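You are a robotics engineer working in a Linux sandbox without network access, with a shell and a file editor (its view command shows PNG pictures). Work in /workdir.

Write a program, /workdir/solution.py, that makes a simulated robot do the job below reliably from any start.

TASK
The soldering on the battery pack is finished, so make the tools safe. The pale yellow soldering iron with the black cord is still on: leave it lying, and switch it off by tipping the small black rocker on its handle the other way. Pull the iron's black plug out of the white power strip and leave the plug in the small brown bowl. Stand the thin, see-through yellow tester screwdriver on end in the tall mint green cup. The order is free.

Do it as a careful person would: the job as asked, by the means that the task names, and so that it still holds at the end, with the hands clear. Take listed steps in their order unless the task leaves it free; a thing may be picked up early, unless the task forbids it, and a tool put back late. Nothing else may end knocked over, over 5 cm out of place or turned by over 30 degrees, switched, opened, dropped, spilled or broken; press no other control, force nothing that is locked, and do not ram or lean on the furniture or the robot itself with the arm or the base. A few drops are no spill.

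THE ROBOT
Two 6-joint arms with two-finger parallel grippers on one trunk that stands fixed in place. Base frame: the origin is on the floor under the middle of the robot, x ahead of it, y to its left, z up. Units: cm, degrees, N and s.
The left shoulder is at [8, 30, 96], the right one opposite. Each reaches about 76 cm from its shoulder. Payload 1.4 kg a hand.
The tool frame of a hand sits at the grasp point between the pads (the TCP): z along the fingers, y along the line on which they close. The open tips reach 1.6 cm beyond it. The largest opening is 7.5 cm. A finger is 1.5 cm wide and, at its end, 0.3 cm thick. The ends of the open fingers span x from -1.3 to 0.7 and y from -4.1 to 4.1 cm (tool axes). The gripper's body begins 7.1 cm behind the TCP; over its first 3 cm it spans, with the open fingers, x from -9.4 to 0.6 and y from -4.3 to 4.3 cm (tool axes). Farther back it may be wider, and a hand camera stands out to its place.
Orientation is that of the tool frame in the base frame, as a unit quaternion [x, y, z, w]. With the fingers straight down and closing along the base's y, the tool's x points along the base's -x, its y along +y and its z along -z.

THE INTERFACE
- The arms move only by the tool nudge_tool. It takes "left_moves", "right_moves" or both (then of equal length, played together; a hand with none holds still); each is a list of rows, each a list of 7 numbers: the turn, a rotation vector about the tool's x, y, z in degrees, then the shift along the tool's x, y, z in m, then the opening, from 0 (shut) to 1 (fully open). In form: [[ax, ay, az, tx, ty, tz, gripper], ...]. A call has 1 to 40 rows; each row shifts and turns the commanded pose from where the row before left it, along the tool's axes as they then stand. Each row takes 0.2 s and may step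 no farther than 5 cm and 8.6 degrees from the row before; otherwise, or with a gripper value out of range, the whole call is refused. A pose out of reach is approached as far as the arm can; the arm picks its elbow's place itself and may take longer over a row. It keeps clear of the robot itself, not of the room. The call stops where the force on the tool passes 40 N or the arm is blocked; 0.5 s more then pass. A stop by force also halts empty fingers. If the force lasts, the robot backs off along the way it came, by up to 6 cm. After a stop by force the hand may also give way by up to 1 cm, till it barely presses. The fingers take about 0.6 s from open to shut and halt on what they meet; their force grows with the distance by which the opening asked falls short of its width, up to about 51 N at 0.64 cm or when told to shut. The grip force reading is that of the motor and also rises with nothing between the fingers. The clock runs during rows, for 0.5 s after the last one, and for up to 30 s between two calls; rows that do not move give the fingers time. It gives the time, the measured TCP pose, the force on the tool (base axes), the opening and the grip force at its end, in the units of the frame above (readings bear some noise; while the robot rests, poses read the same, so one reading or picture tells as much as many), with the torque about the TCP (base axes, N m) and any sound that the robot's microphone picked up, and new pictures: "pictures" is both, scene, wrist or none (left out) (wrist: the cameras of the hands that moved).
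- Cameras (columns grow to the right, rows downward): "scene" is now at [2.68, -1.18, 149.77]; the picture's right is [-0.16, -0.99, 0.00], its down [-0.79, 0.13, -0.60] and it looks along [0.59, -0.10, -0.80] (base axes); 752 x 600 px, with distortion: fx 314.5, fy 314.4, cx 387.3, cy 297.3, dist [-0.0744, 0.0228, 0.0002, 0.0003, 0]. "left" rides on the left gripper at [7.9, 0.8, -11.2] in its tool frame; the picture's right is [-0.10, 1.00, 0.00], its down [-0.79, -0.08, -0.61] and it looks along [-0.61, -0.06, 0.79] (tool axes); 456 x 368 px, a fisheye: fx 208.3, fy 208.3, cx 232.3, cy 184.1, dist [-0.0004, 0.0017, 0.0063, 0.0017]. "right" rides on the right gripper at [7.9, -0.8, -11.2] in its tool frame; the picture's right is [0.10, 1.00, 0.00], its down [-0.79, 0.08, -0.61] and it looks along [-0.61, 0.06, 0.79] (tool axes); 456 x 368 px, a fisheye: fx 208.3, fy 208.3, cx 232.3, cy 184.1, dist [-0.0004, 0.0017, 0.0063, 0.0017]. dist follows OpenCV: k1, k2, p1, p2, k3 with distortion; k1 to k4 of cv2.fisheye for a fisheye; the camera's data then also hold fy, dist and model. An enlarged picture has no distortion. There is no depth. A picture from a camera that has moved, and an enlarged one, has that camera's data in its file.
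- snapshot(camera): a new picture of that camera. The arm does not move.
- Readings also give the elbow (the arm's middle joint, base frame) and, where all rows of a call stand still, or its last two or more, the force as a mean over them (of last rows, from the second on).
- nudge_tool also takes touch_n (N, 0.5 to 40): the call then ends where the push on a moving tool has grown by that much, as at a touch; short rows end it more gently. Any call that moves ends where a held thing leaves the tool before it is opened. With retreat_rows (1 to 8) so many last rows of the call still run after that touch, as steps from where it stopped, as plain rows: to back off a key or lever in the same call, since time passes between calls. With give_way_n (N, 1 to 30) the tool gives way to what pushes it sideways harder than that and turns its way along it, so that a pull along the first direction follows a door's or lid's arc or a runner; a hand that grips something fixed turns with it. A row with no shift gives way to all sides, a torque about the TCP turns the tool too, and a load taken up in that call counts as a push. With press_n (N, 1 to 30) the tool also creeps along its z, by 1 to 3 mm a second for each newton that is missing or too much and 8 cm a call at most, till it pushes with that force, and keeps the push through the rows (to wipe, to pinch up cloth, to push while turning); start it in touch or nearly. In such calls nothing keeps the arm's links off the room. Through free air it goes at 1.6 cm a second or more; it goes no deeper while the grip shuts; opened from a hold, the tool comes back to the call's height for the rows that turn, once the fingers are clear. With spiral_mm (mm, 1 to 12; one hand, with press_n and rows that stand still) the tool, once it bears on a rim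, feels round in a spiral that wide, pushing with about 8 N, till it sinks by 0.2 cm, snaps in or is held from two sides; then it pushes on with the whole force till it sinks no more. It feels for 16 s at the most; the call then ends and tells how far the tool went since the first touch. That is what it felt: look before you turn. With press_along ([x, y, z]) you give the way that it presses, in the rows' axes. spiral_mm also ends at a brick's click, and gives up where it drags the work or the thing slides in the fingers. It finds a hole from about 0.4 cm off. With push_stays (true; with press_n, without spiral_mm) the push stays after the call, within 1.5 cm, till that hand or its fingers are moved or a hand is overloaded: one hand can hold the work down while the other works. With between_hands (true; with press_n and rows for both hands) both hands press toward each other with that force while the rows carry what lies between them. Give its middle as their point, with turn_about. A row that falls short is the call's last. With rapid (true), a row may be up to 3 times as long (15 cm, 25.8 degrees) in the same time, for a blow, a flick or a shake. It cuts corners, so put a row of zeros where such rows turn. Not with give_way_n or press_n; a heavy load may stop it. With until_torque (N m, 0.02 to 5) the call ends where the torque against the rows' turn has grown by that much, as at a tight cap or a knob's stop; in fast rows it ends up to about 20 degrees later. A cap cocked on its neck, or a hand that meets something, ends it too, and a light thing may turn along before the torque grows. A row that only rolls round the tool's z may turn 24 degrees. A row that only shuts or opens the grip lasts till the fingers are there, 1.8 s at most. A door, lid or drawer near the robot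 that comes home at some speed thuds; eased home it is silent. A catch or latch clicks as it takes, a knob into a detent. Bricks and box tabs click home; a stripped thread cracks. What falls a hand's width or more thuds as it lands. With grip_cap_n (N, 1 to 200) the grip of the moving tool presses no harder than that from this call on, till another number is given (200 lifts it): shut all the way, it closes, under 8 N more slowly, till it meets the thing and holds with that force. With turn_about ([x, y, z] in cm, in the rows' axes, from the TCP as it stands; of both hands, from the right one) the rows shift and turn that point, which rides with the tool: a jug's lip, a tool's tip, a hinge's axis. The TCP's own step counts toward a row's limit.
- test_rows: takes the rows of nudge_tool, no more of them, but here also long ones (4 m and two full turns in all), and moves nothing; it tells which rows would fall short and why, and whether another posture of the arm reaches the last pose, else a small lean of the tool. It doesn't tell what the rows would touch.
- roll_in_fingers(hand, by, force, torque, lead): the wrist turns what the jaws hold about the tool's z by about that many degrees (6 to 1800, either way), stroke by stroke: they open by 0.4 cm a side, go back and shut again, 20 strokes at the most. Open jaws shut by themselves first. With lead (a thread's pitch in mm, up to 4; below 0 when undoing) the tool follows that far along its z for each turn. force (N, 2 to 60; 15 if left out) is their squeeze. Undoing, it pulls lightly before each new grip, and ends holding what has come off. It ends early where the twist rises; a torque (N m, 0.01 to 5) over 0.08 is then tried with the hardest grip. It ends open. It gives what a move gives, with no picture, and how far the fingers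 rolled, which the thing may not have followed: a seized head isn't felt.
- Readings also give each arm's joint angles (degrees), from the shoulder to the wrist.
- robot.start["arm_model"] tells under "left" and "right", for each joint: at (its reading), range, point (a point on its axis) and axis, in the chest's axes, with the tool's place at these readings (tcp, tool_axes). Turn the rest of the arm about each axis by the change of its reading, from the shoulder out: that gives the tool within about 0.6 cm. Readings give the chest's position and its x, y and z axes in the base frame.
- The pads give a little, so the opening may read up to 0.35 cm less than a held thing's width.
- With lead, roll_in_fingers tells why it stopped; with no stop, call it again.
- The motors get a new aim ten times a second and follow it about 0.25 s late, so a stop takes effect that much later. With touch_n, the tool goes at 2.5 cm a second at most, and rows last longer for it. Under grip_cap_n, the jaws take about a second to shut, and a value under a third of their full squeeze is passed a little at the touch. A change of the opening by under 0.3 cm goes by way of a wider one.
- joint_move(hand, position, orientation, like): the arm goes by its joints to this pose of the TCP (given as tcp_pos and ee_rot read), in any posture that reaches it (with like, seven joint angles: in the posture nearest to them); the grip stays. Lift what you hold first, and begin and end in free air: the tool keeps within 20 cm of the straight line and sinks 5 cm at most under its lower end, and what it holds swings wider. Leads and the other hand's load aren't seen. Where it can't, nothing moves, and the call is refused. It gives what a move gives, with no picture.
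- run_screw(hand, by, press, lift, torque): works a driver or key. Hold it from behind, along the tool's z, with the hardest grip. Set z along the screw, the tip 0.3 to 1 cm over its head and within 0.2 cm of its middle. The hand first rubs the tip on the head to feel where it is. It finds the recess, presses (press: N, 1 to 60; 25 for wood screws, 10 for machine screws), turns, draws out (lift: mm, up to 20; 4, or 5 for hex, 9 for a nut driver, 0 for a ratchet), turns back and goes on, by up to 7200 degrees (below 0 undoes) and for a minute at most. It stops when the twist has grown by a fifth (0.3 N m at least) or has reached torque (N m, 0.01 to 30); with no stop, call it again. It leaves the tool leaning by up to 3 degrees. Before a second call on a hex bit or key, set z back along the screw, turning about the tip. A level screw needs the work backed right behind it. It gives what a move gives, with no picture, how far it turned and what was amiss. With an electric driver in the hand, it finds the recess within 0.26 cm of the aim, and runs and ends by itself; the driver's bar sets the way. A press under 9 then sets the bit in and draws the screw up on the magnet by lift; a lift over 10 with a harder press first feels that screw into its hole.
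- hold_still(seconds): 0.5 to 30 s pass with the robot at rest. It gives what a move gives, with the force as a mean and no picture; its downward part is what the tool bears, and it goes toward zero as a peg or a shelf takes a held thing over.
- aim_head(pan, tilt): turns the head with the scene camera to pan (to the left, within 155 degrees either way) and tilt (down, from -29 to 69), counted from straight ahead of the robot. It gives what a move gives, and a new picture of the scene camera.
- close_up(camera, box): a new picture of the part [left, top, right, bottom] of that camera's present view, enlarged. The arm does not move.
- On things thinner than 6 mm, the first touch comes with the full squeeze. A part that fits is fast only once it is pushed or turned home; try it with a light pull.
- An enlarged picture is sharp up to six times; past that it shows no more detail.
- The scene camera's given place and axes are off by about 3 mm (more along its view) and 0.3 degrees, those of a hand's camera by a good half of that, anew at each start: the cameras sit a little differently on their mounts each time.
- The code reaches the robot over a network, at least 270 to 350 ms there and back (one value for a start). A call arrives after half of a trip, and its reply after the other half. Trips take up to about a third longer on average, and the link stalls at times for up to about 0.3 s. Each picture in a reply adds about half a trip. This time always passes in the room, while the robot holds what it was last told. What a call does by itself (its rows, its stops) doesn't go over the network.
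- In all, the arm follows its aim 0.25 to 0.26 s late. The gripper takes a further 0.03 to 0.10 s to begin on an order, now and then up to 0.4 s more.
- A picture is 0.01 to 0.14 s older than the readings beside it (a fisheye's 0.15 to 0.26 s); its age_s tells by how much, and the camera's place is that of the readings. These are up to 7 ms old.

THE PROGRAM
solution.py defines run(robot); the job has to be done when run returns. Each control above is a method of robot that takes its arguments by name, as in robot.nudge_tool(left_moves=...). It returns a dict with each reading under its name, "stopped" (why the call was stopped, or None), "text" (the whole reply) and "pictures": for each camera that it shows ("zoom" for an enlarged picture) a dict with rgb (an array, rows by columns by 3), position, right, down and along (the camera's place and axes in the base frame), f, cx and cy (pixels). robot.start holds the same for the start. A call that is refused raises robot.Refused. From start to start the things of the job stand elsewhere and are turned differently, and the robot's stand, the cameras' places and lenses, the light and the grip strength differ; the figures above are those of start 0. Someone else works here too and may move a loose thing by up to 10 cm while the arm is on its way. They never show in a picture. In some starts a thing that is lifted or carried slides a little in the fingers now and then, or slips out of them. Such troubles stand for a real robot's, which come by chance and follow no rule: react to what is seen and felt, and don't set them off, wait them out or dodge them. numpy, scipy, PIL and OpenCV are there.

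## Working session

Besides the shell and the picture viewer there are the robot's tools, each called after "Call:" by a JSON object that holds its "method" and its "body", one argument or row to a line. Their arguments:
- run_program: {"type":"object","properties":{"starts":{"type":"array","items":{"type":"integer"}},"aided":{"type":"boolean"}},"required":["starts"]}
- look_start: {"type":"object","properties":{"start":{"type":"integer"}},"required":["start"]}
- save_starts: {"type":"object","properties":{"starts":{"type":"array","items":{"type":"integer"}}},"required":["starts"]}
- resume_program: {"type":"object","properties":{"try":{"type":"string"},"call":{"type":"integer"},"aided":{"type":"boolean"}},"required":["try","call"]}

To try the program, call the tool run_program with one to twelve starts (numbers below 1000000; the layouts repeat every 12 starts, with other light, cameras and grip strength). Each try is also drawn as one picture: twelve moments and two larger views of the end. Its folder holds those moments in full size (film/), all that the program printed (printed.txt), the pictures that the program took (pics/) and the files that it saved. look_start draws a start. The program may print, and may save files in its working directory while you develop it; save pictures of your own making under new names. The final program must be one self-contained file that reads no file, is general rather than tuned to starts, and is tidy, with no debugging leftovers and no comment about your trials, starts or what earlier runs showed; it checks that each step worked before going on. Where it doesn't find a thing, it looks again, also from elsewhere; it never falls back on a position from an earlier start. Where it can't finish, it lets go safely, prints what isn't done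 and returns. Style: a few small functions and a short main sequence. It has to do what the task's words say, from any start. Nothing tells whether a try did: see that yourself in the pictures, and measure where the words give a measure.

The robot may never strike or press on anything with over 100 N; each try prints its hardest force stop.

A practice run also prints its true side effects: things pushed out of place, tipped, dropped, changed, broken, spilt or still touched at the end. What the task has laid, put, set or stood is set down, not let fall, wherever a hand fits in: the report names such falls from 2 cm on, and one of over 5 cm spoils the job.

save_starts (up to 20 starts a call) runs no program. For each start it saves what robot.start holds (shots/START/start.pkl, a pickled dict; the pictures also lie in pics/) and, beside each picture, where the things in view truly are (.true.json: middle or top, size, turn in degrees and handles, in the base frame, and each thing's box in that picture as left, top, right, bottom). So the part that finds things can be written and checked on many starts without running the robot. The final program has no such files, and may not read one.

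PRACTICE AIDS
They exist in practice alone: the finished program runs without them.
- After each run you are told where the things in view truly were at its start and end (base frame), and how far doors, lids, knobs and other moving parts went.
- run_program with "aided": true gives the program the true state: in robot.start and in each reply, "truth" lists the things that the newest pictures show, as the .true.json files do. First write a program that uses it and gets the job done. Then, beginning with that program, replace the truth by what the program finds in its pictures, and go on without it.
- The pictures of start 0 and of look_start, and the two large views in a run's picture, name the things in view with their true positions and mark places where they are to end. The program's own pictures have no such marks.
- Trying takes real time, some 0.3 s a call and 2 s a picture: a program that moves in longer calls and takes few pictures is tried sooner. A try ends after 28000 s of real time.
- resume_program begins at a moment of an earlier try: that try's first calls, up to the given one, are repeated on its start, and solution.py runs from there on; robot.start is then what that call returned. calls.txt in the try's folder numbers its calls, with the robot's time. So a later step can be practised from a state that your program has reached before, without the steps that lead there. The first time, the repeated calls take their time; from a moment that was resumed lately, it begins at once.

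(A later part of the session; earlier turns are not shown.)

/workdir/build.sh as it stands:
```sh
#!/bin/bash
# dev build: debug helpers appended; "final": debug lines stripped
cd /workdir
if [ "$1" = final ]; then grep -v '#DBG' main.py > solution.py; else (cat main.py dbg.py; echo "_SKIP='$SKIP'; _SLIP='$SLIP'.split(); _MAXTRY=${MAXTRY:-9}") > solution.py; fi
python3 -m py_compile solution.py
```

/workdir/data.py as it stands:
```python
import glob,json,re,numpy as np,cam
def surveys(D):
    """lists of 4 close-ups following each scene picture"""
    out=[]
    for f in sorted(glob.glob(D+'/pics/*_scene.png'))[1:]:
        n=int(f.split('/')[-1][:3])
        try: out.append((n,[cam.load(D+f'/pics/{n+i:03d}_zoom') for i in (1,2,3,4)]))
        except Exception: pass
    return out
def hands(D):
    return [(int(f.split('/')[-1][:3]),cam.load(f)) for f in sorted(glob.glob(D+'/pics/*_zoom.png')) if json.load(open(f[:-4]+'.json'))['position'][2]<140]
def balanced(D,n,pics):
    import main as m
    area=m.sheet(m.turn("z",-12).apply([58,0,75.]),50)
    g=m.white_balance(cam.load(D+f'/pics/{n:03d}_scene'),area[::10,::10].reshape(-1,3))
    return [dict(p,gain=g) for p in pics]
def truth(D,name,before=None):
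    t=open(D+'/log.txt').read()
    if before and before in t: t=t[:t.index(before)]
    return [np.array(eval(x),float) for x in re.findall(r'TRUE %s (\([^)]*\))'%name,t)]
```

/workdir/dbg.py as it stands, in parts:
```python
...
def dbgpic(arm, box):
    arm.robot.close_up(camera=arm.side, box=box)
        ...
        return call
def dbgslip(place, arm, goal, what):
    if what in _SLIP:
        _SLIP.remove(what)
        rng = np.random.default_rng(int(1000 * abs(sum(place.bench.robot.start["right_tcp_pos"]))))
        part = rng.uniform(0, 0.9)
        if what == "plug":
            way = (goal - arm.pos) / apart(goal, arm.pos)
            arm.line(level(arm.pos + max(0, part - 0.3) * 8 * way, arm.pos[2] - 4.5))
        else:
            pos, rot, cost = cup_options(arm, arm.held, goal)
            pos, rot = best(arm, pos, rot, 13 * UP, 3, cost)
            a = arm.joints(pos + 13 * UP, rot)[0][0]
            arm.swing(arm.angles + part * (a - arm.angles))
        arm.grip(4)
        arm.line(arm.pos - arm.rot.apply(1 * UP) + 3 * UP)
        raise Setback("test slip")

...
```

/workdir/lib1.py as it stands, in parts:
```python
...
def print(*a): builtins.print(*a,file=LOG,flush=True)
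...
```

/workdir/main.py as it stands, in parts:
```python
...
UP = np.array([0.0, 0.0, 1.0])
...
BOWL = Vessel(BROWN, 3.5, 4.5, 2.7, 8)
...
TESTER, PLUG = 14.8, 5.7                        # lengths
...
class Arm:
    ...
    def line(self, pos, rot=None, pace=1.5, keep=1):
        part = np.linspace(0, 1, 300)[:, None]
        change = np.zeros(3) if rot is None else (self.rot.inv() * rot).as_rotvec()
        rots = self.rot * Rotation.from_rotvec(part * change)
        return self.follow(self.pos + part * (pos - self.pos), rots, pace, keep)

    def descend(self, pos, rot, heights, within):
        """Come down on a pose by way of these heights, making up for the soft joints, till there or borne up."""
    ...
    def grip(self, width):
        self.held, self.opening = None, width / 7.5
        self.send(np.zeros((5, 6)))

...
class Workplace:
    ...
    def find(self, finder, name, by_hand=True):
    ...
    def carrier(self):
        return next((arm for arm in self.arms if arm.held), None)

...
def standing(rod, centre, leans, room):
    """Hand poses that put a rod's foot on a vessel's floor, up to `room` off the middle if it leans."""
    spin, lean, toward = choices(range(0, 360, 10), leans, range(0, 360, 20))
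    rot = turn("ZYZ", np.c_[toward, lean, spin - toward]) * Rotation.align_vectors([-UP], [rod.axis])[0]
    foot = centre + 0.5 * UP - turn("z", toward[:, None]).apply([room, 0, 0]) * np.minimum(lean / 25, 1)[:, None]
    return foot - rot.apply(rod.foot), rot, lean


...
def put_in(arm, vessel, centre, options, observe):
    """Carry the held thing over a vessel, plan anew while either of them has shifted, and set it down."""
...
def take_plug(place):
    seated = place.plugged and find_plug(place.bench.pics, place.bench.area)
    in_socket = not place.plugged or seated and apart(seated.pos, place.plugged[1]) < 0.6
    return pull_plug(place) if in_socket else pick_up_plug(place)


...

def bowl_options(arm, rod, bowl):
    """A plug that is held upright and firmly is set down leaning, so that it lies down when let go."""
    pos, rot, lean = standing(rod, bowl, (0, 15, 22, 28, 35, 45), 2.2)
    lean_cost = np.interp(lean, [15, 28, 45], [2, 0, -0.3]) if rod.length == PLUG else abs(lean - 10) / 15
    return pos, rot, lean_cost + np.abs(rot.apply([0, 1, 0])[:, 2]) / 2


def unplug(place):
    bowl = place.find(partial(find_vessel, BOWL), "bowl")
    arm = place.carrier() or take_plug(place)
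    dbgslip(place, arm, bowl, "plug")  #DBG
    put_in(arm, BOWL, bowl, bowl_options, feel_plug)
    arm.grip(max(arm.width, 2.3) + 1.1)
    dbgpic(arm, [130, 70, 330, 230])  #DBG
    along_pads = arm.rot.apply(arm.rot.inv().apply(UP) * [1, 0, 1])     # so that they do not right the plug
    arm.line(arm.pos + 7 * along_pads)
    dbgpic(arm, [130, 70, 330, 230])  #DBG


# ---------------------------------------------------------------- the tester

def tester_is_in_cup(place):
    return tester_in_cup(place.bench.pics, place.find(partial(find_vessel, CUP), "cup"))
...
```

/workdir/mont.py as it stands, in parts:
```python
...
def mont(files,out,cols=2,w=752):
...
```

View /workdir/pics/a.png

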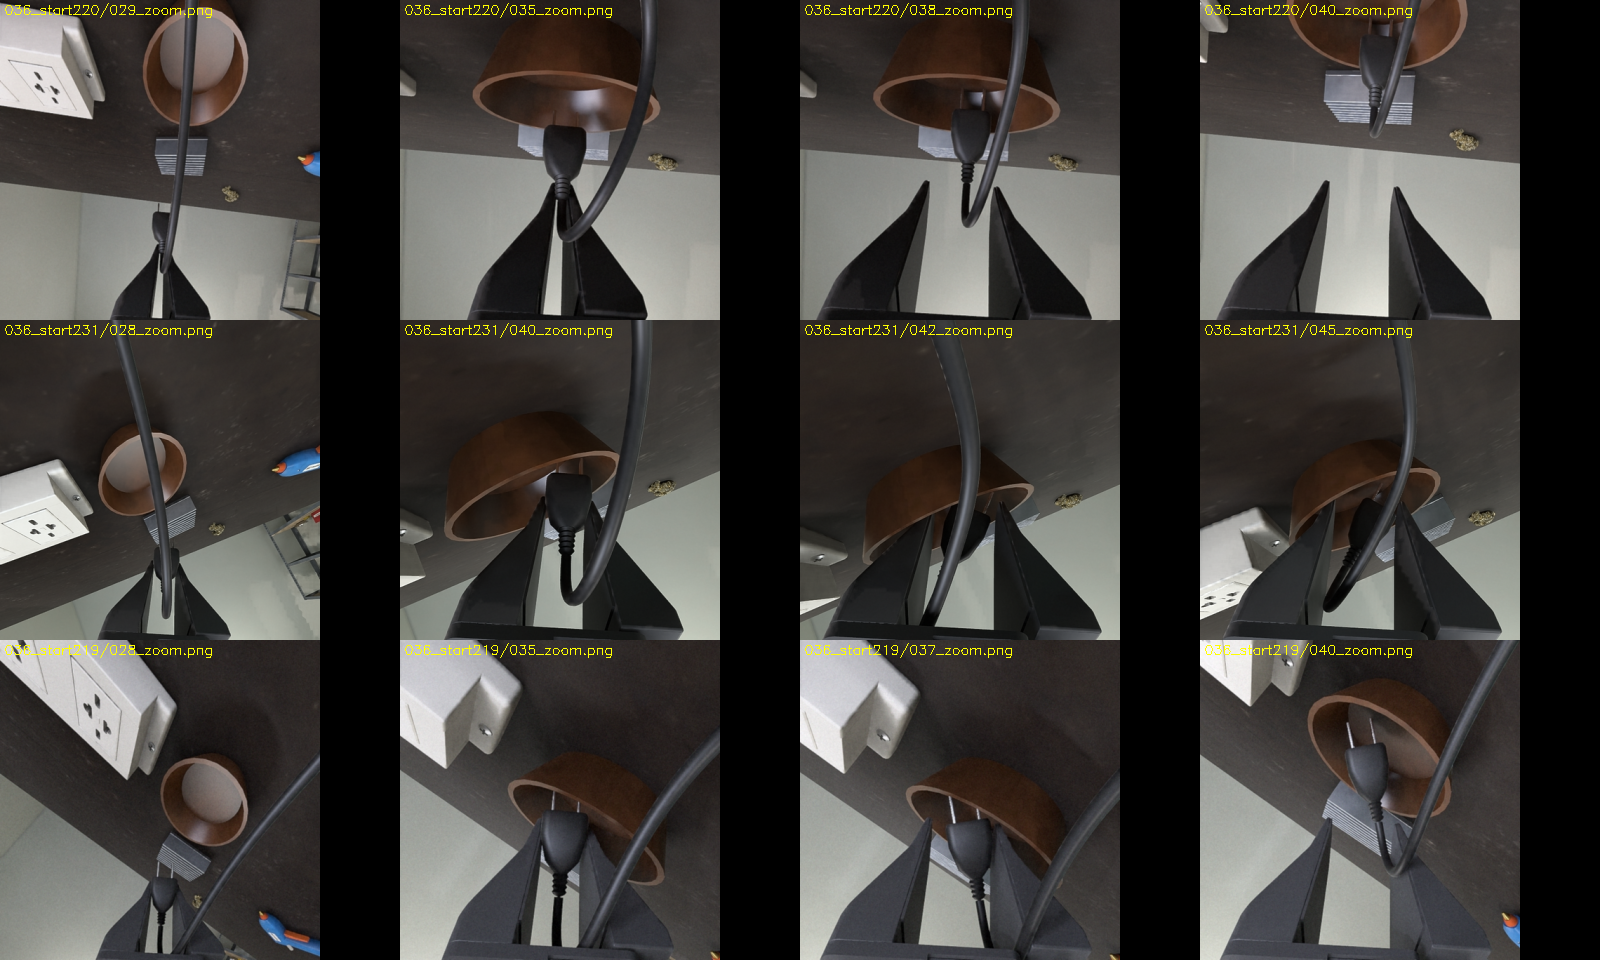

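```bash
cd /workdir && python3 - <<'E'
import data,mont
D='runs/034_start6112'
H=[(n,p) for n,p in data.hands(D)]
print([(n,[round(x) for x in p['position']]) for n,p in H])
mont.mont([D+'/pics/%03d_zoom.png'%n for n,p in H][2:6],'pics/a.png',4,400)
E
grep -h "heard: pop" runs/0{18,22,23,35,36}*/log.txt | sed 's/.* w \([0-9.]*\).*/\1/' | sort -n | tr '\n' ' '; echo; for f in runs/0{18,22,23,35,36}*/log.txt; do grep -H "heard: pop" $f | sed 's/ *mv.* w \([0-9.]*\).*/ \1/' | awk '$2<1.3'; done
```

```text
[(16, [43, -4, 98]), (18, [42, -5, 93]), (42, [55, -35, 92]), (45, [56, -36, 87]), (57, [60, -30, 95]), (107, [46, -3, 91]), (109, [47, -2, 86]), (119, [52, -9, 114])]
0.0 0.18 0.54 2.17 2.17 2.17 2.18 2.18 2.18 2.18 2.18 2.18 2.18 2.18 2.19 2.19 2.19 2.19 2.2 2.2 2.2 2.2 2.2 2.2 2.2 2.2 2.2 2.2 2.21 2.21 2.21 2.21 2.27 2.5 2.5 2.51 2.52 2.52 2.52 2.58 2.58 2.59 2.59 2.59 2.6 2.6 2.61 2.61 2.62 2.62 2.62 
runs/022_start200/log.txt: 0.0
runs/023_start211/log.txt: 0.18
runs/036_start220/log.txt: 0.54
```

View /workdir/pics/a.png

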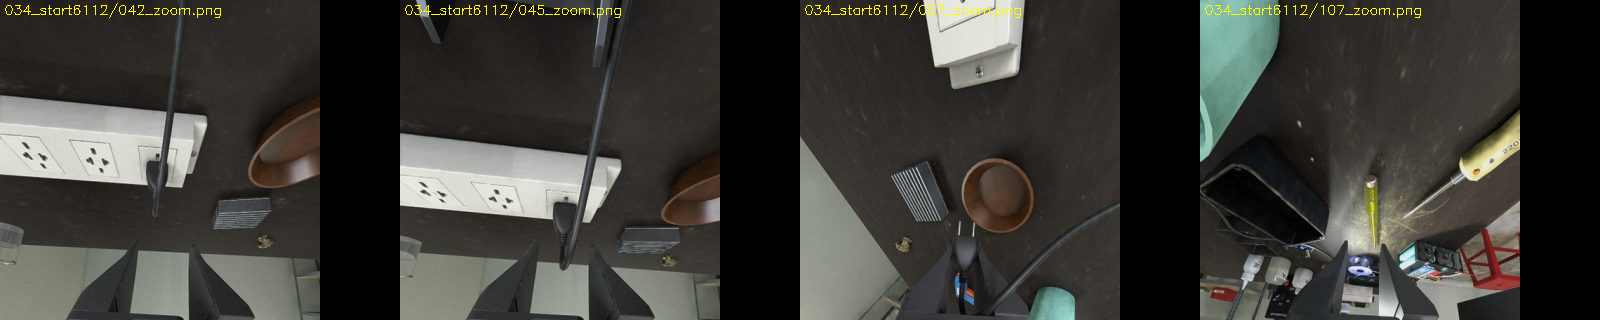

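```bash
cd /workdir && python3 - <<'E'
s=open('main.py').read()
def rep(a,b,n=1):
    global s
    assert s.count(a)==n,(a,s.count(a))
    s=s.replace(a,b)
old=s[s.index('def bowl_options'):s.index('# ---------------------------------------------------------------- the tester')]
rep(old,'''def bowl_options(arm, rod, bowl):
    """A plug that is held upright is set down leaning, less so if it hangs, so that it lies down when let go."""
    pos, rot, lean = standing(rod, bowl, (0, 15, 22, 28, 35, 45), 2.2)
    leaning = np.interp(lean, [15, 28, 45], [2, 0, -0.3 if rod.length == PLUG else 2])
    cost = leaning if rod.length >= PLUG else abs(lean - 10) / 15
    return pos, rot, cost + np.abs(rot.apply([0, 1, 0])[:, 2]) / 2


def unplug(place):
    """Bring the plug into the bowl; the hand leaves along its pads, which would otherwise set the plug upright."""
    bowl = place.find(partial(find_vessel, BOWL), "bowl")
    arm = place.carrier() or take_plug(place)
    dbgslip(place, arm, bowl, "plug")  #DBG
    put_in(arm, BOWL, bowl, bowl_options, feel_plug)
    arm.line(arm.pos + 0.8 * UP, keep=0)
    arm.grip(max(arm.width, 2.3) + 1.1)
    dbgpic(arm, [130, 70, 330, 230])  #DBG
    arm.line(arm.pos + arm.rot.apply(arm.rot.inv().apply(UP) * [7, 0, 7]))
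    dbgpic(arm, [130, 70, 330, 230])  #DBG


''')
open('main.py','w').write(s)
d=open('dbg.py').read()
d=d.replace('''def dbgslip(place, arm, goal, what):
''','''def dbgslip(place, arm, goal, what):
    if "hang" in _SLIP and what == "plug":
        _SLIP.remove("hang")
''' + '''        raise_by = 3.2 + (int(1000 * abs(sum(place.bench.robot.start["right_tcp_pos"]))) % 10) / 8
        pos, rot = arm.taken
        arm.descend(pos, rot, [3, 1.5, 0.3], 0.4)
        arm.grip(4)
        arm.descend(pos + 2 * UP, rot, [0], 0.3)
''') if False else d
open('dbg.py','w').write(d)
E
SKIP="switch_off stow_tester" ./build.sh
```

```text
(no output)
```

Call:
{"method": "run_program", "body": {
  "starts": [220,231,211,6112,243,244,246,256,258]
}}

```text
start 220: the program ran to its end; ended at 78 s after 39 calls; force stops 0; side effects: none; picture: runs/037_start220/film.png
truly, at the start (base frame, cm): iron switch middle [35.5, -1.4, 77.3], turned to 12.0 degrees (shut -12.0, open 12.0); iron plug middle [69.5, -35.5, 79.6], turned -90.0 degrees; brown scrap bowl middle [67.6, -21.4, 76.4], turned 12.0 degrees; neon mains tester middle [46.3, 14.4, 75.7], turned -81.0 degrees; mint pen cup middle [56.2, -2.5, 79.6], turned 158.0 degrees; yellow balance wire middle [32.8, 24.0, 79.5]; white balance wire middle [32.2, 21.5, 79.7]; red power lead middle [27.5, 21.2, 79.0]; grey power lead middle [40.9, 29.1, 77.9]; bare battery pack middle [34.7, 22.4, 77.3], turned -106.0 degrees; tweezers leg middle [33.7, 33.7, 75.4], turned to -0.0 degrees (shut 0.0, open 5.0); work lamp head middle [56.2, 34.3, 91.9], turned to -0.0 degrees (shut -35.0, open 35.0); steel tweezers middle [33.7, 35.1, 75.4], turned -69.0 degrees; solder wire middle [46.3, 29.2, 78.0]; pink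 wire offcut middle [42.1, 30.0, 75.1]; solder spool middle [47.5, 29.0, 76.3], turned -90.0 degrees
truly, at the end (base frame, cm): iron switch middle [35.5, -1.4, 77.3], turned to 12.0 degrees (shut -12.0, open 12.0); iron plug middle [68.3, -22.1, 76.9], turned -76.0 degrees; brown scrap bowl middle [67.6, -21.4, 76.4], turned 12.0 degrees; neon mains tester middle [46.3, 14.4, 75.7], turned -81.0 degrees; mint pen cup middle [56.2, -2.5, 79.6], turned 158.0 degrees; grey spare knob middle [41.6, 54.0, 78.5], turned to -0.0 degrees (shut -135.0, open 135.0); black spare knob middle [41.6, 56.6, 78.5], turned to -0.0 degrees (shut -135.0, open 135.0); direct socket middle [46.4, 53.2, 80.5], turned -88.0 degrees; test bulb middle [52.1, 60.4, 87.6], turned -88.0 degrees; bulb-limited socket middle [46.2, 59.7, 80.5], turned -88.0 degrees; steel tweezers middle [33.7, 35.1, 75.4], turned -69.0 degrees; tweezers leg middle [33.7, 33.7, 75.4], turned to -0.0 degrees (shut 0.0, open 5.0); mains test box middle [48.4, 57.2, 79.6], turned -88.0 degrees; glue gun cord middle [44.8, 40.2, 75.1]; glue gun plug middle [48.4, 43.7, 75.8], turned -98.0 degrees; work lamp head middle [56.2, 34.3, 91.9], turned to -0.0 degrees (shut -35.0, open 35.0)
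truly, parts that move: iron switch turns from -12 (shut) to 12 (open) degrees: 12 at the start, 12 to 12 on the way, 12 at the end; tweezers leg turns from 0 (shut) to 5 (open) degrees: -0 at the start, -0 to -0 on the way, -0 at the end; work lamp head turns from -35 (shut) to 35 (open) degrees: -0 at the start, -0 to -0 on the way, -0 at the end; grey spare knob turns from -135 (shut) to 135 (open) degrees: -0 at the start, -0 to -0 on the way, -0 at the end; black spare knob turns from -135 (shut) to 135 (open) degrees: -0 at the start, -0 to -0 on the way, -0 at the end; power strip switch turns from -12 (shut) to 12 (open) degrees: 12 at the start, 12 to 12 on the way, 12 at the end; glue gun trigger turns from 0 (shut) to 20 (open) degrees: -0 at the start, -0 to -0 on the way, -0 at the end
Not done: switching the iron off
Done: leaving its plug in the bowl
Not done: standing the tester in the cup

start 231: the program ran to its end; ended at 126 s after 59 calls; force stops 0; side effects: none; picture: runs/037_start231/film.png
truly, at the start (base frame, cm): iron switch middle [35.5, -6.4, 77.3], turned to 12.0 degrees (shut -12.0, open 12.0); iron plug middle [69.5, -40.5, 79.6], turned -90.0 degrees; brown scrap bowl middle [69.2, -29.9, 76.4], turned -33.0 degrees; neon mains tester middle [46.3, 9.4, 75.7], turned -81.0 degrees; mint pen cup middle [54.5, -17.6, 79.6], turned -63.0 degrees; yellow balance wire middle [32.8, 19.0, 79.5]; white balance wire middle [32.2, 16.5, 79.7]; work lamp head middle [56.2, 29.3, 91.9], turned to -0.0 degrees (shut -35.0, open 35.0); grey power lead middle [40.9, 24.1, 77.9]; tweezers leg middle [33.7, 28.7, 75.4], turned to -0.0 degrees (shut 0.0, open 5.0); red power lead middle [27.5, 16.2, 79.0]; steel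 tweezers middle [33.7, 30.1, 75.4], turned -69.0 degrees; bare battery pack middle [34.7, 17.4, 77.3], turned -106.0 degrees; solder wire middle [46.3, 24.2, 78.0]; pink wire offcut middle [42.1, 25.0, 75.1]; battery case lid middle [45.2, 32.2, 76.5], turned 88.0 degrees
truly, at the end (base frame, cm): iron switch middle [35.5, -6.4, 77.3], turned to 12.0 degrees (shut -12.0, open 12.0); iron plug middle [69.5, -30.7, 76.9], turned -63.0 degrees; brown scrap bowl middle [69.2, -29.9, 76.4], turned -33.0 degrees; neon mains tester middle [46.3, 9.4, 75.7], turned -81.0 degrees; mint pen cup middle [54.5, -17.6, 79.6], turned -63.0 degrees; black spare knob middle [41.6, 51.6, 78.5], turned to -0.0 degrees (shut -135.0, open 135.0); grey spare knob middle [41.6, 49.0, 78.5], turned to -0.0 degrees (shut -135.0, open 135.0); test bulb middle [52.1, 55.4, 87.6], turned -88.0 degrees; direct socket middle [46.4, 48.2, 80.5], turned -88.0 degrees; bulb-limited socket middle [46.2, 54.7, 80.5], turned -88.0 degrees; mains test box middle [48.4, 52.2, 79.6], turned -88.0 degrees; steel tweezers middle [33.7, 30.1, 75.4], turned -69.0 degrees; tweezers leg middle [33.7, 28.7, 75.4], turned to -0.0 degrees (shut 0.0, open 5.0); glue gun cord middle [44.8, 35.2, 75.1]; glue gun plug middle [48.4, 38.7, 75.8], turned -98.0 degrees; finished battery pack middle [40.0, -52.0, 78.6], turned -80.0 degrees
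truly, parts that move: iron switch turns from -12 (shut) to 12 (open) degrees: 12 at the start, 12 to 12 on the way, 12 at the end; work lamp head turns from -35 (shut) to 35 (open) degrees: -0 at the start, -0 to -0 on the way, -0 at the end; tweezers leg turns from 0 (shut) to 5 (open) degrees: -0 at the start, -0 to -0 on the way, -0 at the end; black spare knob turns from -135 (shut) to 135 (open) degrees: -0 at the start, -0 to -0 on the way, -0 at the end; grey spare knob turns from -135 (shut) to 135 (open) degrees: -0 at the start, -0 to -0 on the way, -0 at the end; power strip switch turns from -12 (shut) to 12 (open) degrees: 12 at the start, 12 to 12 on the way, 12 at the end; glue gun trigger turns from 0 (shut) to 20 (open) degrees: -0 at the start, -0 to -0 on the way, -0 at the end
unplug: the fingers missed it
Not done: switching the iron off
Done: leaving its plug in the bowl
Not done: standing the tester in the cup

start 211: the program ran to its end; ended at 81 s after 42 calls; force stops 0; side effects: none; picture: runs/037_start211/film.png
truly, at the start (base frame, cm): iron switch middle [40.5, -11.4, 77.3], turned to 12.0 degrees (shut -12.0, open 12.0); iron plug middle [74.5, -45.5, 79.6], turned -90.0 degrees; brown scrap bowl middle [63.7, -31.9, 76.4], turned -37.0 degrees; neon mains tester middle [51.3, 4.4, 75.7], turned -81.0 degrees; mint pen cup middle [59.7, -11.4, 79.6], turned 86.0 degrees; yellow balance wire middle [37.8, 14.0, 79.5]; tweezers leg middle [38.7, 23.7, 75.4], turned to -0.0 degrees (shut 0.0, open 5.0); steel tweezers middle [38.7, 25.1, 75.4], turned -69.0 degrees; white balance wire middle [37.2, 11.5, 79.7]; red power lead middle [32.5, 11.2, 79.0]; grey power lead middle [45.9, 19.1, 77.9]; soldering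 iron middle [42.8, -6.7, 76.0], turned -118.0 degrees; grey spare knob middle [46.6, 44.0, 78.5], turned to -0.0 degrees (shut -135.0, open 135.0); bare battery pack middle [39.7, 12.4, 77.3], turned -106.0 degrees; work lamp head middle [61.2, 24.3, 91.9], turned to -0.0 degrees (shut -35.0, open 35.0); direct socket middle [51.4, 43.2, 80.5], turned -88.0 degrees
truly, at the end (base frame, cm): iron switch middle [40.4, -11.4, 77.3], turned to 12.0 degrees (shut -12.0, open 12.0); iron plug middle [65.0, -31.7, 76.7], turned -125.0 degrees; brown scrap bowl middle [63.7, -31.9, 76.4], turned -37.0 degrees; neon mains tester middle [51.3, 4.4, 75.7], turned -81.0 degrees; mint pen cup middle [59.7, -11.4, 79.6], turned 86.0 degrees; black spare knob middle [46.6, 46.6, 78.5], turned to -0.0 degrees (shut -135.0, open 135.0); grey spare knob middle [46.6, 44.0, 78.5], turned to -0.0 degrees (shut -135.0, open 135.0); bulb-limited socket middle [51.2, 49.7, 80.5], turned -88.0 degrees; test bulb middle [57.1, 50.4, 87.6], turned -88.0 degrees; direct socket middle [51.4, 43.2, 80.5], turned -88.0 degrees; finished battery pack middle [45.0, -57.0, 78.6], turned -80.0 degrees; mains test box middle [53.4, 47.2, 79.6], turned -88.0 degrees; red half case middle [45.0, -47.8, 76.0], turned -87.0 degrees; finished battery pack middle [48.0, -70.0, 78.6], turned -104.0 degrees; tweezers leg middle [38.7, 23.7, 75.4], turned to -0.0 degrees (shut 0.0, open 5.0); steel tweezers middle [38.7, 25.1, 75.4], turned -69.0 degrees
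truly, parts that move: iron switch turns from -12 (shut) to 12 (open) degrees: 12 at the start, 12 to 12 on the way, 12 at the end; tweezers leg turns from 0 (shut) to 5 (open) degrees: -0 at the start, -0 to -0 on the way, -0 at the end; grey spare knob turns from -135 (shut) to 135 (open) degrees: -0 at the start, -0 to -0 on the way, -0 at the end; work lamp head turns from -35 (shut) to 35 (open) degrees: -0 at the start, -0 to -0 on the way, -0 at the end; black spare knob turns from -135 (shut) to 135 (open) degrees: -0 at the start, -0 to -0 on the way, -0 at the end; power strip switch turns from -12 (shut) to 12 (open) degrees: 12 at the start, 12 to 12 on the way, 12 at the end; glue gun trigger turns from 0 (shut) to 20 (open) degrees: -0 at the start, -0 to -0 on the way, -0 at the end
Not done: switching the iron off
Done: leaving its plug in the bowl
Not done: standing the tester in the cup

start 6112: the program ran to its end; ended at 81 s after 40 calls; force stops 0; side effects: none; picture: runs/037_start6112/film.png
truly, at the start (base frame, cm): iron switch middle [35.5, -1.4, 77.3], turned to 12.0 degrees (shut -12.0, open 12.0); iron plug middle [69.5, -35.5, 79.6], turned -90.0 degrees; brown scrap bowl middle [67.6, -21.4, 76.4], turned 12.0 degrees; neon mains tester middle [46.3, 14.4, 75.7], turned -81.0 degrees; mint pen cup middle [56.2, -2.5, 79.6], turned 158.0 degrees; yellow balance wire middle [32.8, 24.0, 79.5]; white balance wire middle [32.2, 21.5, 79.7]; red power lead middle [27.5, 21.2, 79.0]; grey power lead middle [40.9, 29.1, 77.9]; bare battery pack middle [34.7, 22.4, 77.3], turned -106.0 degrees; tweezers leg middle [33.7, 33.7, 75.4], turned to -0.0 degrees (shut 0.0, open 5.0); work lamp head middle [56.2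, 34.3, 91.9], turned to -0.0 degrees (shut -35.0, open 35.0); steel tweezers middle [33.7, 35.1, 75.4], turned -69.0 degrees; solder wire middle [46.3, 29.2, 78.0]; pink wire offcut middle [42.1, 30.0, 75.1]; solder spool middle [47.5, 29.0, 76.3], turned -90.0 degrees
truly, at the end (base frame, cm): iron switch middle [35.5, -1.4, 77.3], turned to 12.0 degrees (shut -12.0, open 12.0); iron plug middle [68.2, -19.7, 78.2], turned -105.0 degrees; brown scrap bowl middle [67.6, -21.4, 76.4], turned 12.0 degrees; neon mains tester middle [46.3, 14.4, 75.7], turned -81.0 degrees; mint pen cup middle [56.2, -2.5, 79.6], turned 158.0 degrees; grey spare knob middle [41.6, 54.0, 78.5], turned to -0.0 degrees (shut -135.0, open 135.0); black spare knob middle [41.6, 56.6, 78.5], turned to -0.0 degrees (shut -135.0, open 135.0); direct socket middle [46.4, 53.2, 80.5], turned -88.0 degrees; test bulb middle [52.1, 60.4, 87.6], turned -88.0 degrees; bulb-limited socket middle [46.2, 59.7, 80.5], turned -88.0 degrees; steel tweezers middle [33.7, 35.1, 75.4], turned -69.0 degrees; tweezers leg middle [33.7, 33.7, 75.4], turned to -0.0 degrees (shut 0.0, open 5.0); mains test box middle [48.4, 57.2, 79.6], turned -88.0 degrees; glue gun cord middle [44.8, 40.2, 75.1]; glue gun plug middle [48.4, 43.7, 75.8], turned -98.0 degrees; finished battery pack middle [40.0, -47.0, 78.6], turned -80.0 degrees
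truly, parts that move: iron switch turns from -12 (shut) to 12 (open) degrees: 12 at the start, 12 to 12 on the way, 12 at the end; tweezers leg turns from 0 (shut) to 5 (open) degrees: -0 at the start, -0 to -0 on the way, -0 at the end; work lamp head turns from -35 (shut) to 35 (open) degrees: -0 at the start, -0 to -0 on the way, -0 at the end; grey spare knob turns from -135 (shut) to 135 (open) degrees: -0 at the start, -0 to -0 on the way, -0 at the end; black spare knob turns from -135 (shut) to 135 (open) degrees: -0 at the start, -0 to -0 on the way, -0 at the end; power strip switch turns from -12 (shut) to 12 (open) degrees: 12 at the start, 12 to 12 on the way, 12 at the end; glue gun trigger turns from 0 (shut) to 20 (open) degrees: -0 at the start, -0 to -0 on the way, -0 at the end
Not done: switching the iron off
Done: leaving its plug in the bowl
Not done: standing the tester in the cup

start 243: the program ran to its end; ended at 84 s after 41 calls; force stops 0; side effects: none; picture: runs/037_start243/film.png
truly, at the start (base frame, cm): iron switch middle [35.5, -6.4, 77.3], turned to 12.0 degrees (shut -12.0, open 12.0); iron plug middle [69.5, -40.5, 79.6], turned -90.0 degrees; brown scrap bowl middle [69.2, -29.9, 76.4], turned -33.0 degrees; neon mains tester middle [46.3, 9.4, 75.7], turned -81.0 degrees; mint pen cup middle [54.5, -17.6, 79.6], turned -63.0 degrees; yellow balance wire middle [32.8, 19.0, 79.5]; white balance wire middle [32.2, 16.5, 79.7]; work lamp head middle [56.2, 29.3, 91.9], turned to -0.0 degrees (shut -35.0, open 35.0); grey power lead middle [40.9, 24.1, 77.9]; tweezers leg middle [33.7, 28.7, 75.4], turned to -0.0 degrees (shut 0.0, open 5.0); steel tweezers middle [33.7, 30.1, 75.4], turned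 -69.0 degrees; red power lead middle [27.5, 16.2, 79.0]; bare battery pack middle [34.7, 17.4, 77.3], turned -106.0 degrees; solder wire middle [46.3, 24.2, 78.0]; pink wire offcut middle [42.1, 25.0, 75.1]; battery case lid middle [45.2, 32.2, 76.5], turned 88.0 degrees
truly, at the end (base frame, cm): iron switch middle [35.4, -6.4, 77.3], turned to 12.0 degrees (shut -12.0, open 12.0); iron plug middle [70.0, -31.4, 77.0], turned -132.0 degrees; brown scrap bowl middle [69.2, -29.9, 76.4], turned -33.0 degrees; neon mains tester middle [46.3, 9.4, 75.7], turned -81.0 degrees; mint pen cup middle [54.5, -17.6, 79.6], turned -63.0 degrees; black spare knob middle [41.6, 51.6, 78.5], turned to -0.0 degrees (shut -135.0, open 135.0); grey spare knob middle [41.6, 49.0, 78.5], turned to -0.0 degrees (shut -135.0, open 135.0); test bulb middle [52.1, 55.4, 87.6], turned -88.0 degrees; direct socket middle [46.4, 48.2, 80.5], turned -88.0 degrees; bulb-limited socket middle [46.2, 54.7, 80.5], turned -88.0 degrees; mains test box middle [48.4, 52.2, 79.6], turned -88.0 degrees; steel tweezers middle [33.7, 30.1, 75.4], turned -69.0 degrees; tweezers leg middle [33.7, 28.7, 75.4], turned to -0.0 degrees (shut 0.0, open 5.0); glue gun cord middle [44.8, 35.2, 75.1]; glue gun plug middle [48.4, 38.7, 75.8], turned -98.0 degrees; finished battery pack middle [40.0, -52.0, 78.6], turned -80.0 degrees
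truly, parts that move: iron switch turns from -12 (shut) to 12 (open) degrees: 12 at the start, 12 to 12 on the way, 12 at the end; work lamp head turns from -35 (shut) to 35 (open) degrees: -0 at the start, -0 to -0 on the way, -0 at the end; tweezers leg turns from 0 (shut) to 5 (open) degrees: -0 at the start, -0 to -0 on the way, -0 at the end; black spare knob turns from -135 (shut) to 135 (open) degrees: -0 at the start, -0 to -0 on the way, -0 at the end; grey spare knob turns from -135 (shut) to 135 (open) degrees: -0 at the start, -0 to -0 on the way, -0 at the end; power strip switch turns from -12 (shut) to 12 (open) degrees: 12 at the start, 12 to 12 on the way, 12 at the end; glue gun trigger turns from 0 (shut) to 20 (open) degrees: -0 at the start, -0 to -0 on the way, -0 at the end
Not done: switching the iron off
Done: leaving its plug in the bowl
Not done: standing the tester in the cup

start 244: the program ran to its end; ended at 91 s after 43 calls; force stops 0; side effects: none; picture: runs/037_start244/film.png
truly, at the start (base frame, cm): iron switch middle [35.5, -1.4, 77.3], turned to 12.0 degrees (shut -12.0, open 12.0); iron plug middle [69.5, -35.5, 79.6], turned -90.0 degrees; brown scrap bowl middle [67.6, -21.4, 76.4], turned 12.0 degrees; neon mains tester middle [46.3, 14.4, 75.7], turned -81.0 degrees; mint pen cup middle [56.2, -2.5, 79.6], turned 158.0 degrees; red balance wire middle [33.1, 23.1, 79.8]; yellow balance wire middle [32.8, 24.0, 79.5]; white balance wire middle [32.2, 21.5, 79.7]; red power lead middle [27.5, 21.2, 79.0]; grey power lead middle [40.9, 29.1, 77.9]; bare battery pack middle [34.7, 22.4, 77.3], turned -106.0 degrees; tweezers leg middle [33.7, 33.7, 75.4], turned to -0.0 degrees (shut 0.0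, open 5.0); work lamp head middle [56.2, 34.3, 91.9], turned to -0.0 degrees (shut -35.0, open 35.0); steel tweezers middle [33.7, 35.1, 75.4], turned -69.0 degrees; solder wire middle [46.3, 29.2, 78.0]; pink wire offcut middle [42.1, 30.0, 75.1]
truly, at the end (base frame, cm): iron switch middle [35.4, -1.4, 77.3], turned to 12.0 degrees (shut -12.0, open 12.0); iron plug middle [67.7, -20.2, 77.0], turned -73.0 degrees; brown scrap bowl middle [67.6, -21.4, 76.4], turned 12.0 degrees; neon mains tester middle [46.3, 14.4, 75.7], turned -81.0 degrees; mint pen cup middle [56.2, -2.5, 79.6], turned 158.0 degrees; grey spare knob middle [41.6, 54.0, 78.5], turned to -0.0 degrees (shut -135.0, open 135.0); black spare knob middle [41.6, 56.6, 78.5], turned to -0.0 degrees (shut -135.0, open 135.0); direct socket middle [46.4, 53.2, 80.5], turned -88.0 degrees; test bulb middle [52.1, 60.4, 87.6], turned -88.0 degrees; bulb-limited socket middle [46.2, 59.7, 80.5], turned -88.0 degrees; steel tweezers middle [33.7, 35.1, 75.4], turned -69.0 degrees; tweezers leg middle [33.7, 33.7, 75.4], turned to -0.0 degrees (shut 0.0, open 5.0); mains test box middle [48.4, 57.2, 79.6], turned -88.0 degrees; glue gun cord middle [44.8, 40.2, 75.1]; glue gun plug middle [48.4, 43.7, 75.8], turned -98.0 degrees; work lamp head middle [56.2, 34.3, 91.9], turned to -0.0 degrees (shut -35.0, open 35.0)
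truly, parts that move: iron switch turns from -12 (shut) to 12 (open) degrees: 12 at the start, 12 to 12 on the way, 12 at the end; tweezers leg turns from 0 (shut) to 5 (open) degrees: -0 at the start, -0 to -0 on the way, -0 at the end; work lamp head turns from -35 (shut) to 35 (open) degrees: -0 at the start, -0 to -0 on the way, -0 at the end; grey spare knob turns from -135 (shut) to 135 (open) degrees: -0 at the start, -0 to -0 on the way, -0 at the end; black spare knob turns from -135 (shut) to 135 (open) degrees: -0 at the start, -0 to -0 on the way, -0 at the end; power strip switch turns from -12 (shut) to 12 (open) degrees: 12 at the start, 12 to 12 on the way, 12 at the end; glue gun trigger turns from 0 (shut) to 20 (open) degrees: -0 at the start, -0 to -0 on the way, -0 at the end
Not done: switching the iron off
Done: leaving its plug in the bowl
Not done: standing the tester in the cup

start 246: the program ran to its end; ended at 78 s after 41 calls; force stops 0; side effects: none; picture: runs/037_start246/film.png
truly, at the start (base frame, cm): iron switch middle [40.5, -11.4, 77.3], turned to 12.0 degrees (shut -12.0, open 12.0); iron plug middle [74.5, -45.5, 79.6], turned -90.0 degrees; brown scrap bowl middle [74.0, -36.5, 76.4], turned 86.0 degrees; neon mains tester middle [53.3, 5.5, 75.7], turned -84.0 degrees; mint pen cup middle [61.6, -22.5, 79.6], turned 85.0 degrees; tweezers leg middle [38.7, 23.7, 75.4], turned to -0.0 degrees (shut 0.0, open 5.0); steel tweezers middle [38.7, 25.1, 75.4], turned -69.0 degrees; red power lead middle [32.5, 11.2, 79.0]; grey power lead middle [45.9, 19.1, 77.9]; bare battery pack middle [39.7, 12.4, 77.3], turned -106.0 degrees; soldering iron middle [42.8, -6.7, 76.0], turned -118.0 degrees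; grey spare knob middle [46.6, 44.0, 78.5], turned to -0.0 degrees (shut -135.0, open 135.0); work lamp head middle [61.2, 24.3, 91.9], turned to -0.0 degrees (shut -35.0, open 35.0); direct socket middle [51.4, 43.2, 80.5], turned -88.0 degrees; battery case lid middle [50.2, 27.2, 76.5], turned 88.0 degrees; glue gun cord middle [49.8, 30.2, 75.1]
truly, at the end (base frame, cm): iron switch middle [40.4, -11.4, 77.3], turned to 12.0 degrees (shut -12.0, open 12.0); iron plug middle [74.7, -37.5, 77.0], turned -71.0 degrees; brown scrap bowl middle [74.0, -36.5, 76.4], turned 86.0 degrees; neon mains tester middle [53.3, 5.5, 75.7], turned -84.0 degrees; mint pen cup middle [61.6, -22.5, 79.6], turned 85.0 degrees; black spare knob middle [46.6, 46.6, 78.5], turned to -0.0 degrees (shut -135.0, open 135.0); grey spare knob middle [46.6, 44.0, 78.5], turned to -0.0 degrees (shut -135.0, open 135.0); bulb-limited socket middle [51.2, 49.7, 80.5], turned -88.0 degrees; test bulb middle [57.1, 50.4, 87.6], turned -88.0 degrees; direct socket middle [51.4, 43.2, 80.5], turned -88.0 degrees; finished battery pack middle [45.0, -57.0, 78.6], turned -80.0 degrees; mains test box middle [53.4, 47.2, 79.6], turned -88.0 degrees; red half case middle [45.0, -47.8, 76.0], turned -87.0 degrees; finished battery pack middle [48.0, -70.0, 78.6], turned -104.0 degrees; tweezers leg middle [38.7, 23.7, 75.4], turned to -0.0 degrees (shut 0.0, open 5.0); steel tweezers middle [38.7, 25.1, 75.4], turned -69.0 degrees
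truly, parts that move: iron switch turns from -12 (shut) to 12 (open) degrees: 12 at the start, 12 to 12 on the way, 12 at the end; tweezers leg turns from 0 (shut) to 5 (open) degrees: -0 at the start, -0 to -0 on the way, -0 at the end; grey spare knob turns from -135 (shut) to 135 (open) degrees: -0 at the start, -0 to -0 on the way, -0 at the end; work lamp head turns from -35 (shut) to 35 (open) degrees: -0 at the start, -0 to -0 on the way, -0 at the end; black spare knob turns from -135 (shut) to 135 (open) degrees: -0 at the start, -0 to -0 on the way, -0 at the end; power strip switch turns from -12 (shut) to 12 (open) degrees: 12 at the start, 12 to 12 on the way, 12 at the end; glue gun trigger turns from 0 (shut) to 20 (open) degrees: -0 at the start, -0 to -0 on the way, -0 at the end
Not done: switching the iron off
Done: leaving its plug in the bowl
Not done: standing the tester in the cup

start 256: the program ran to its end; ended at 81 s after 40 calls; force stops 0; side effects: none; picture: runs/037_start256/film.png
truly, at the start (base frame, cm): iron switch middle [35.5, -1.4, 77.3], turned to 12.0 degrees (shut -12.0, open 12.0); iron plug middle [69.5, -35.5, 79.6], turned -90.0 degrees; brown scrap bowl middle [67.6, -21.4, 76.4], turned 12.0 degrees; neon mains tester middle [46.3, 14.4, 75.7], turned -81.0 degrees; mint pen cup middle [56.2, -2.5, 79.6], turned 158.0 degrees; red power lead middle [27.5, 21.2, 79.0]; grey power lead middle [40.9, 29.1, 77.9]; bare battery pack middle [34.7, 22.4, 77.3], turned -106.0 degrees; tweezers leg middle [33.7, 33.7, 75.4], turned to -0.0 degrees (shut 0.0, open 5.0); work lamp head middle [56.2, 34.3, 91.9], turned to -0.0 degrees (shut -35.0, open 35.0); steel tweezers middle [33.7, 35.1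, 75.4], turned -69.0 degrees; solder wire middle [46.3, 29.2, 78.0]; solder spool middle [47.5, 29.0, 76.3], turned -90.0 degrees; battery case lid middle [45.2, 37.2, 76.5], turned 88.0 degrees; glue gun cord middle [44.8, 40.2, 75.1]; soldering iron middle [37.8, 3.3, 76.0], turned -118.0 degrees
truly, at the end (base frame, cm): iron switch middle [35.5, -1.4, 77.3], turned to 12.0 degrees (shut -12.0, open 12.0); iron plug middle [68.4, -22.0, 77.0], turned -78.0 degrees; brown scrap bowl middle [67.6, -21.4, 76.4], turned 12.0 degrees; neon mains tester middle [46.3, 14.4, 75.7], turned -81.0 degrees; mint pen cup middle [56.2, -2.5, 79.6], turned 158.0 degrees; grey spare knob middle [41.6, 54.0, 78.5], turned to -0.0 degrees (shut -135.0, open 135.0); black spare knob middle [41.6, 56.6, 78.5], turned to -0.0 degrees (shut -135.0, open 135.0); direct socket middle [46.4, 53.2, 80.5], turned -88.0 degrees; test bulb middle [52.1, 60.4, 87.6], turned -88.0 degrees; bulb-limited socket middle [46.2, 59.7, 80.5], turned -88.0 degrees; steel tweezers middle [33.7, 35.1, 75.4], turned -69.0 degrees; tweezers leg middle [33.7, 33.7, 75.4], turned to -0.0 degrees (shut 0.0, open 5.0); mains test box middle [48.4, 57.2, 79.6], turned -88.0 degrees; glue gun cord middle [44.8, 40.2, 75.1]; glue gun plug middle [48.4, 43.7, 75.8], turned -98.0 degrees; work lamp head middle [56.2, 34.3, 91.9], turned to -0.0 degrees (shut -35.0, open 35.0)
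truly, parts that move: iron switch turns from -12 (shut) to 12 (open) degrees: 12 at the start, 12 to 12 on the way, 12 at the end; tweezers leg turns from 0 (shut) to 5 (open) degrees: -0 at the start, -0 to -0 on the way, -0 at the end; work lamp head turns from -35 (shut) to 35 (open) degrees: -0 at the start, -0 to -0 on the way, -0 at the end; grey spare knob turns from -135 (shut) to 135 (open) degrees: -0 at the start, -0 to -0 on the way, -0 at the end; black spare knob turns from -135 (shut) to 135 (open) degrees: -0 at the start, -0 to -0 on the way, -0 at the end; power strip switch turns from -12 (shut) to 12 (open) degrees: 12 at the start, 12 to 12 on the way, 12 at the end; glue gun trigger turns from 0 (shut) to 20 (open) degrees: -0 at the start, -0 to -0 on the way, -0 at the end
Not done: switching the iron off
Done: leaving its plug in the bowl
Not done: standing the tester in the cup

start 258: the program ran to its end; ended at 130 s after 64 calls; force stops 0; side effects: none; picture: runs/037_start258/film.png
truly, at the start (base frame, cm): iron switch middle [40.5, -11.4, 77.3], turned to 12.0 degrees (shut -12.0, open 12.0); iron plug middle [74.5, -45.5, 79.6], turned -90.0 degrees; brown scrap bowl middle [74.0, -36.5, 76.4], turned 86.0 degrees; neon mains tester middle [53.3, 5.5, 75.7], turned -84.0 degrees; mint pen cup middle [61.6, -22.5, 79.6], turned 85.0 degrees; yellow balance wire middle [37.8, 14.0, 79.5]; tweezers leg middle [38.7, 23.7, 75.4], turned to -0.0 degrees (shut 0.0, open 5.0); steel tweezers middle [38.7, 25.1, 75.4], turned -69.0 degrees; white balance wire middle [37.2, 11.5, 79.7]; red power lead middle [32.5, 11.2, 79.0]; grey power lead middle [45.9, 19.1, 77.9]; bare battery pack middle [39.7, 12.4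, 77.3], turned -106.0 degrees; work lamp head middle [61.2, 24.3, 91.9], turned to -0.0 degrees (shut -35.0, open 35.0); direct socket middle [51.4, 43.2, 80.5], turned -88.0 degrees; black spare knob middle [46.6, 46.6, 78.5], turned to -0.0 degrees (shut -135.0, open 135.0); battery case lid middle [50.2, 27.2, 76.5], turned 88.0 degrees
truly, at the end (base frame, cm): iron switch middle [40.4, -11.4, 77.3], turned to 12.0 degrees (shut -12.0, open 12.0); iron plug middle [74.0, -35.7, 76.9], turned -97.0 degrees; brown scrap bowl middle [74.0, -36.3, 76.4], turned 84.0 degrees; neon mains tester middle [53.3, 5.5, 75.7], turned -84.0 degrees; mint pen cup middle [61.6, -22.5, 79.6], turned 85.0 degrees; black spare knob middle [46.6, 46.6, 78.5], turned to -0.0 degrees (shut -135.0, open 135.0); grey spare knob middle [46.6, 44.0, 78.5], turned to -0.0 degrees (shut -135.0, open 135.0); bulb-limited socket middle [51.2, 49.7, 80.5], turned -88.0 degrees; test bulb middle [57.1, 50.4, 87.6], turned -88.0 degrees; direct socket middle [51.4, 43.2, 80.5], turned -88.0 degrees; finished battery pack middle [45.0, -57.0, 78.6], turned -80.0 degrees; mains test box middle [53.4, 47.2, 79.6], turned -88.0 degrees; red half case middle [45.0, -47.8, 76.0], turned -87.0 degrees; finished battery pack middle [48.0, -70.0, 78.6], turned -104.0 degrees; tweezers leg middle [38.7, 23.7, 75.4], turned to -0.0 degrees (shut 0.0, open 5.0); steel tweezers middle [38.7, 25.1, 75.4], turned -69.0 degrees
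truly, parts that move: iron switch turns from -12 (shut) to 12 (open) degrees: 12 at the start, 12 to 12 on the way, 12 at the end; tweezers leg turns from 0 (shut) to 5 (open) degrees: -0 at the start, -0 to -0 on the way, -0 at the end; work lamp head turns from -35 (shut) to 35 (open) degrees: -0 at the start, -0 to -0 on the way, -0 at the end; black spare knob turns from -135 (shut) to 135 (open) degrees: -0 at the start, -0 to -0 on the way, -0 at the end; grey spare knob turns from -135 (shut) to 135 (open) degrees: -0 at the start, -0 to -0 on the way, -0 at the end; power strip switch turns from -12 (shut) to 12 (open) degrees: 12 at the start, 12 to 12 on the way, 12 at the end; glue gun trigger turns from 0 (shut) to 20 (open) degrees: -0 at the start, -0 to -0 on the way, -0 at the end
unplug: it slipped out of the fingers
Not done: switching the iron off
Done: leaving its plug in the bowl
Not done: standing the tester in the cup
```

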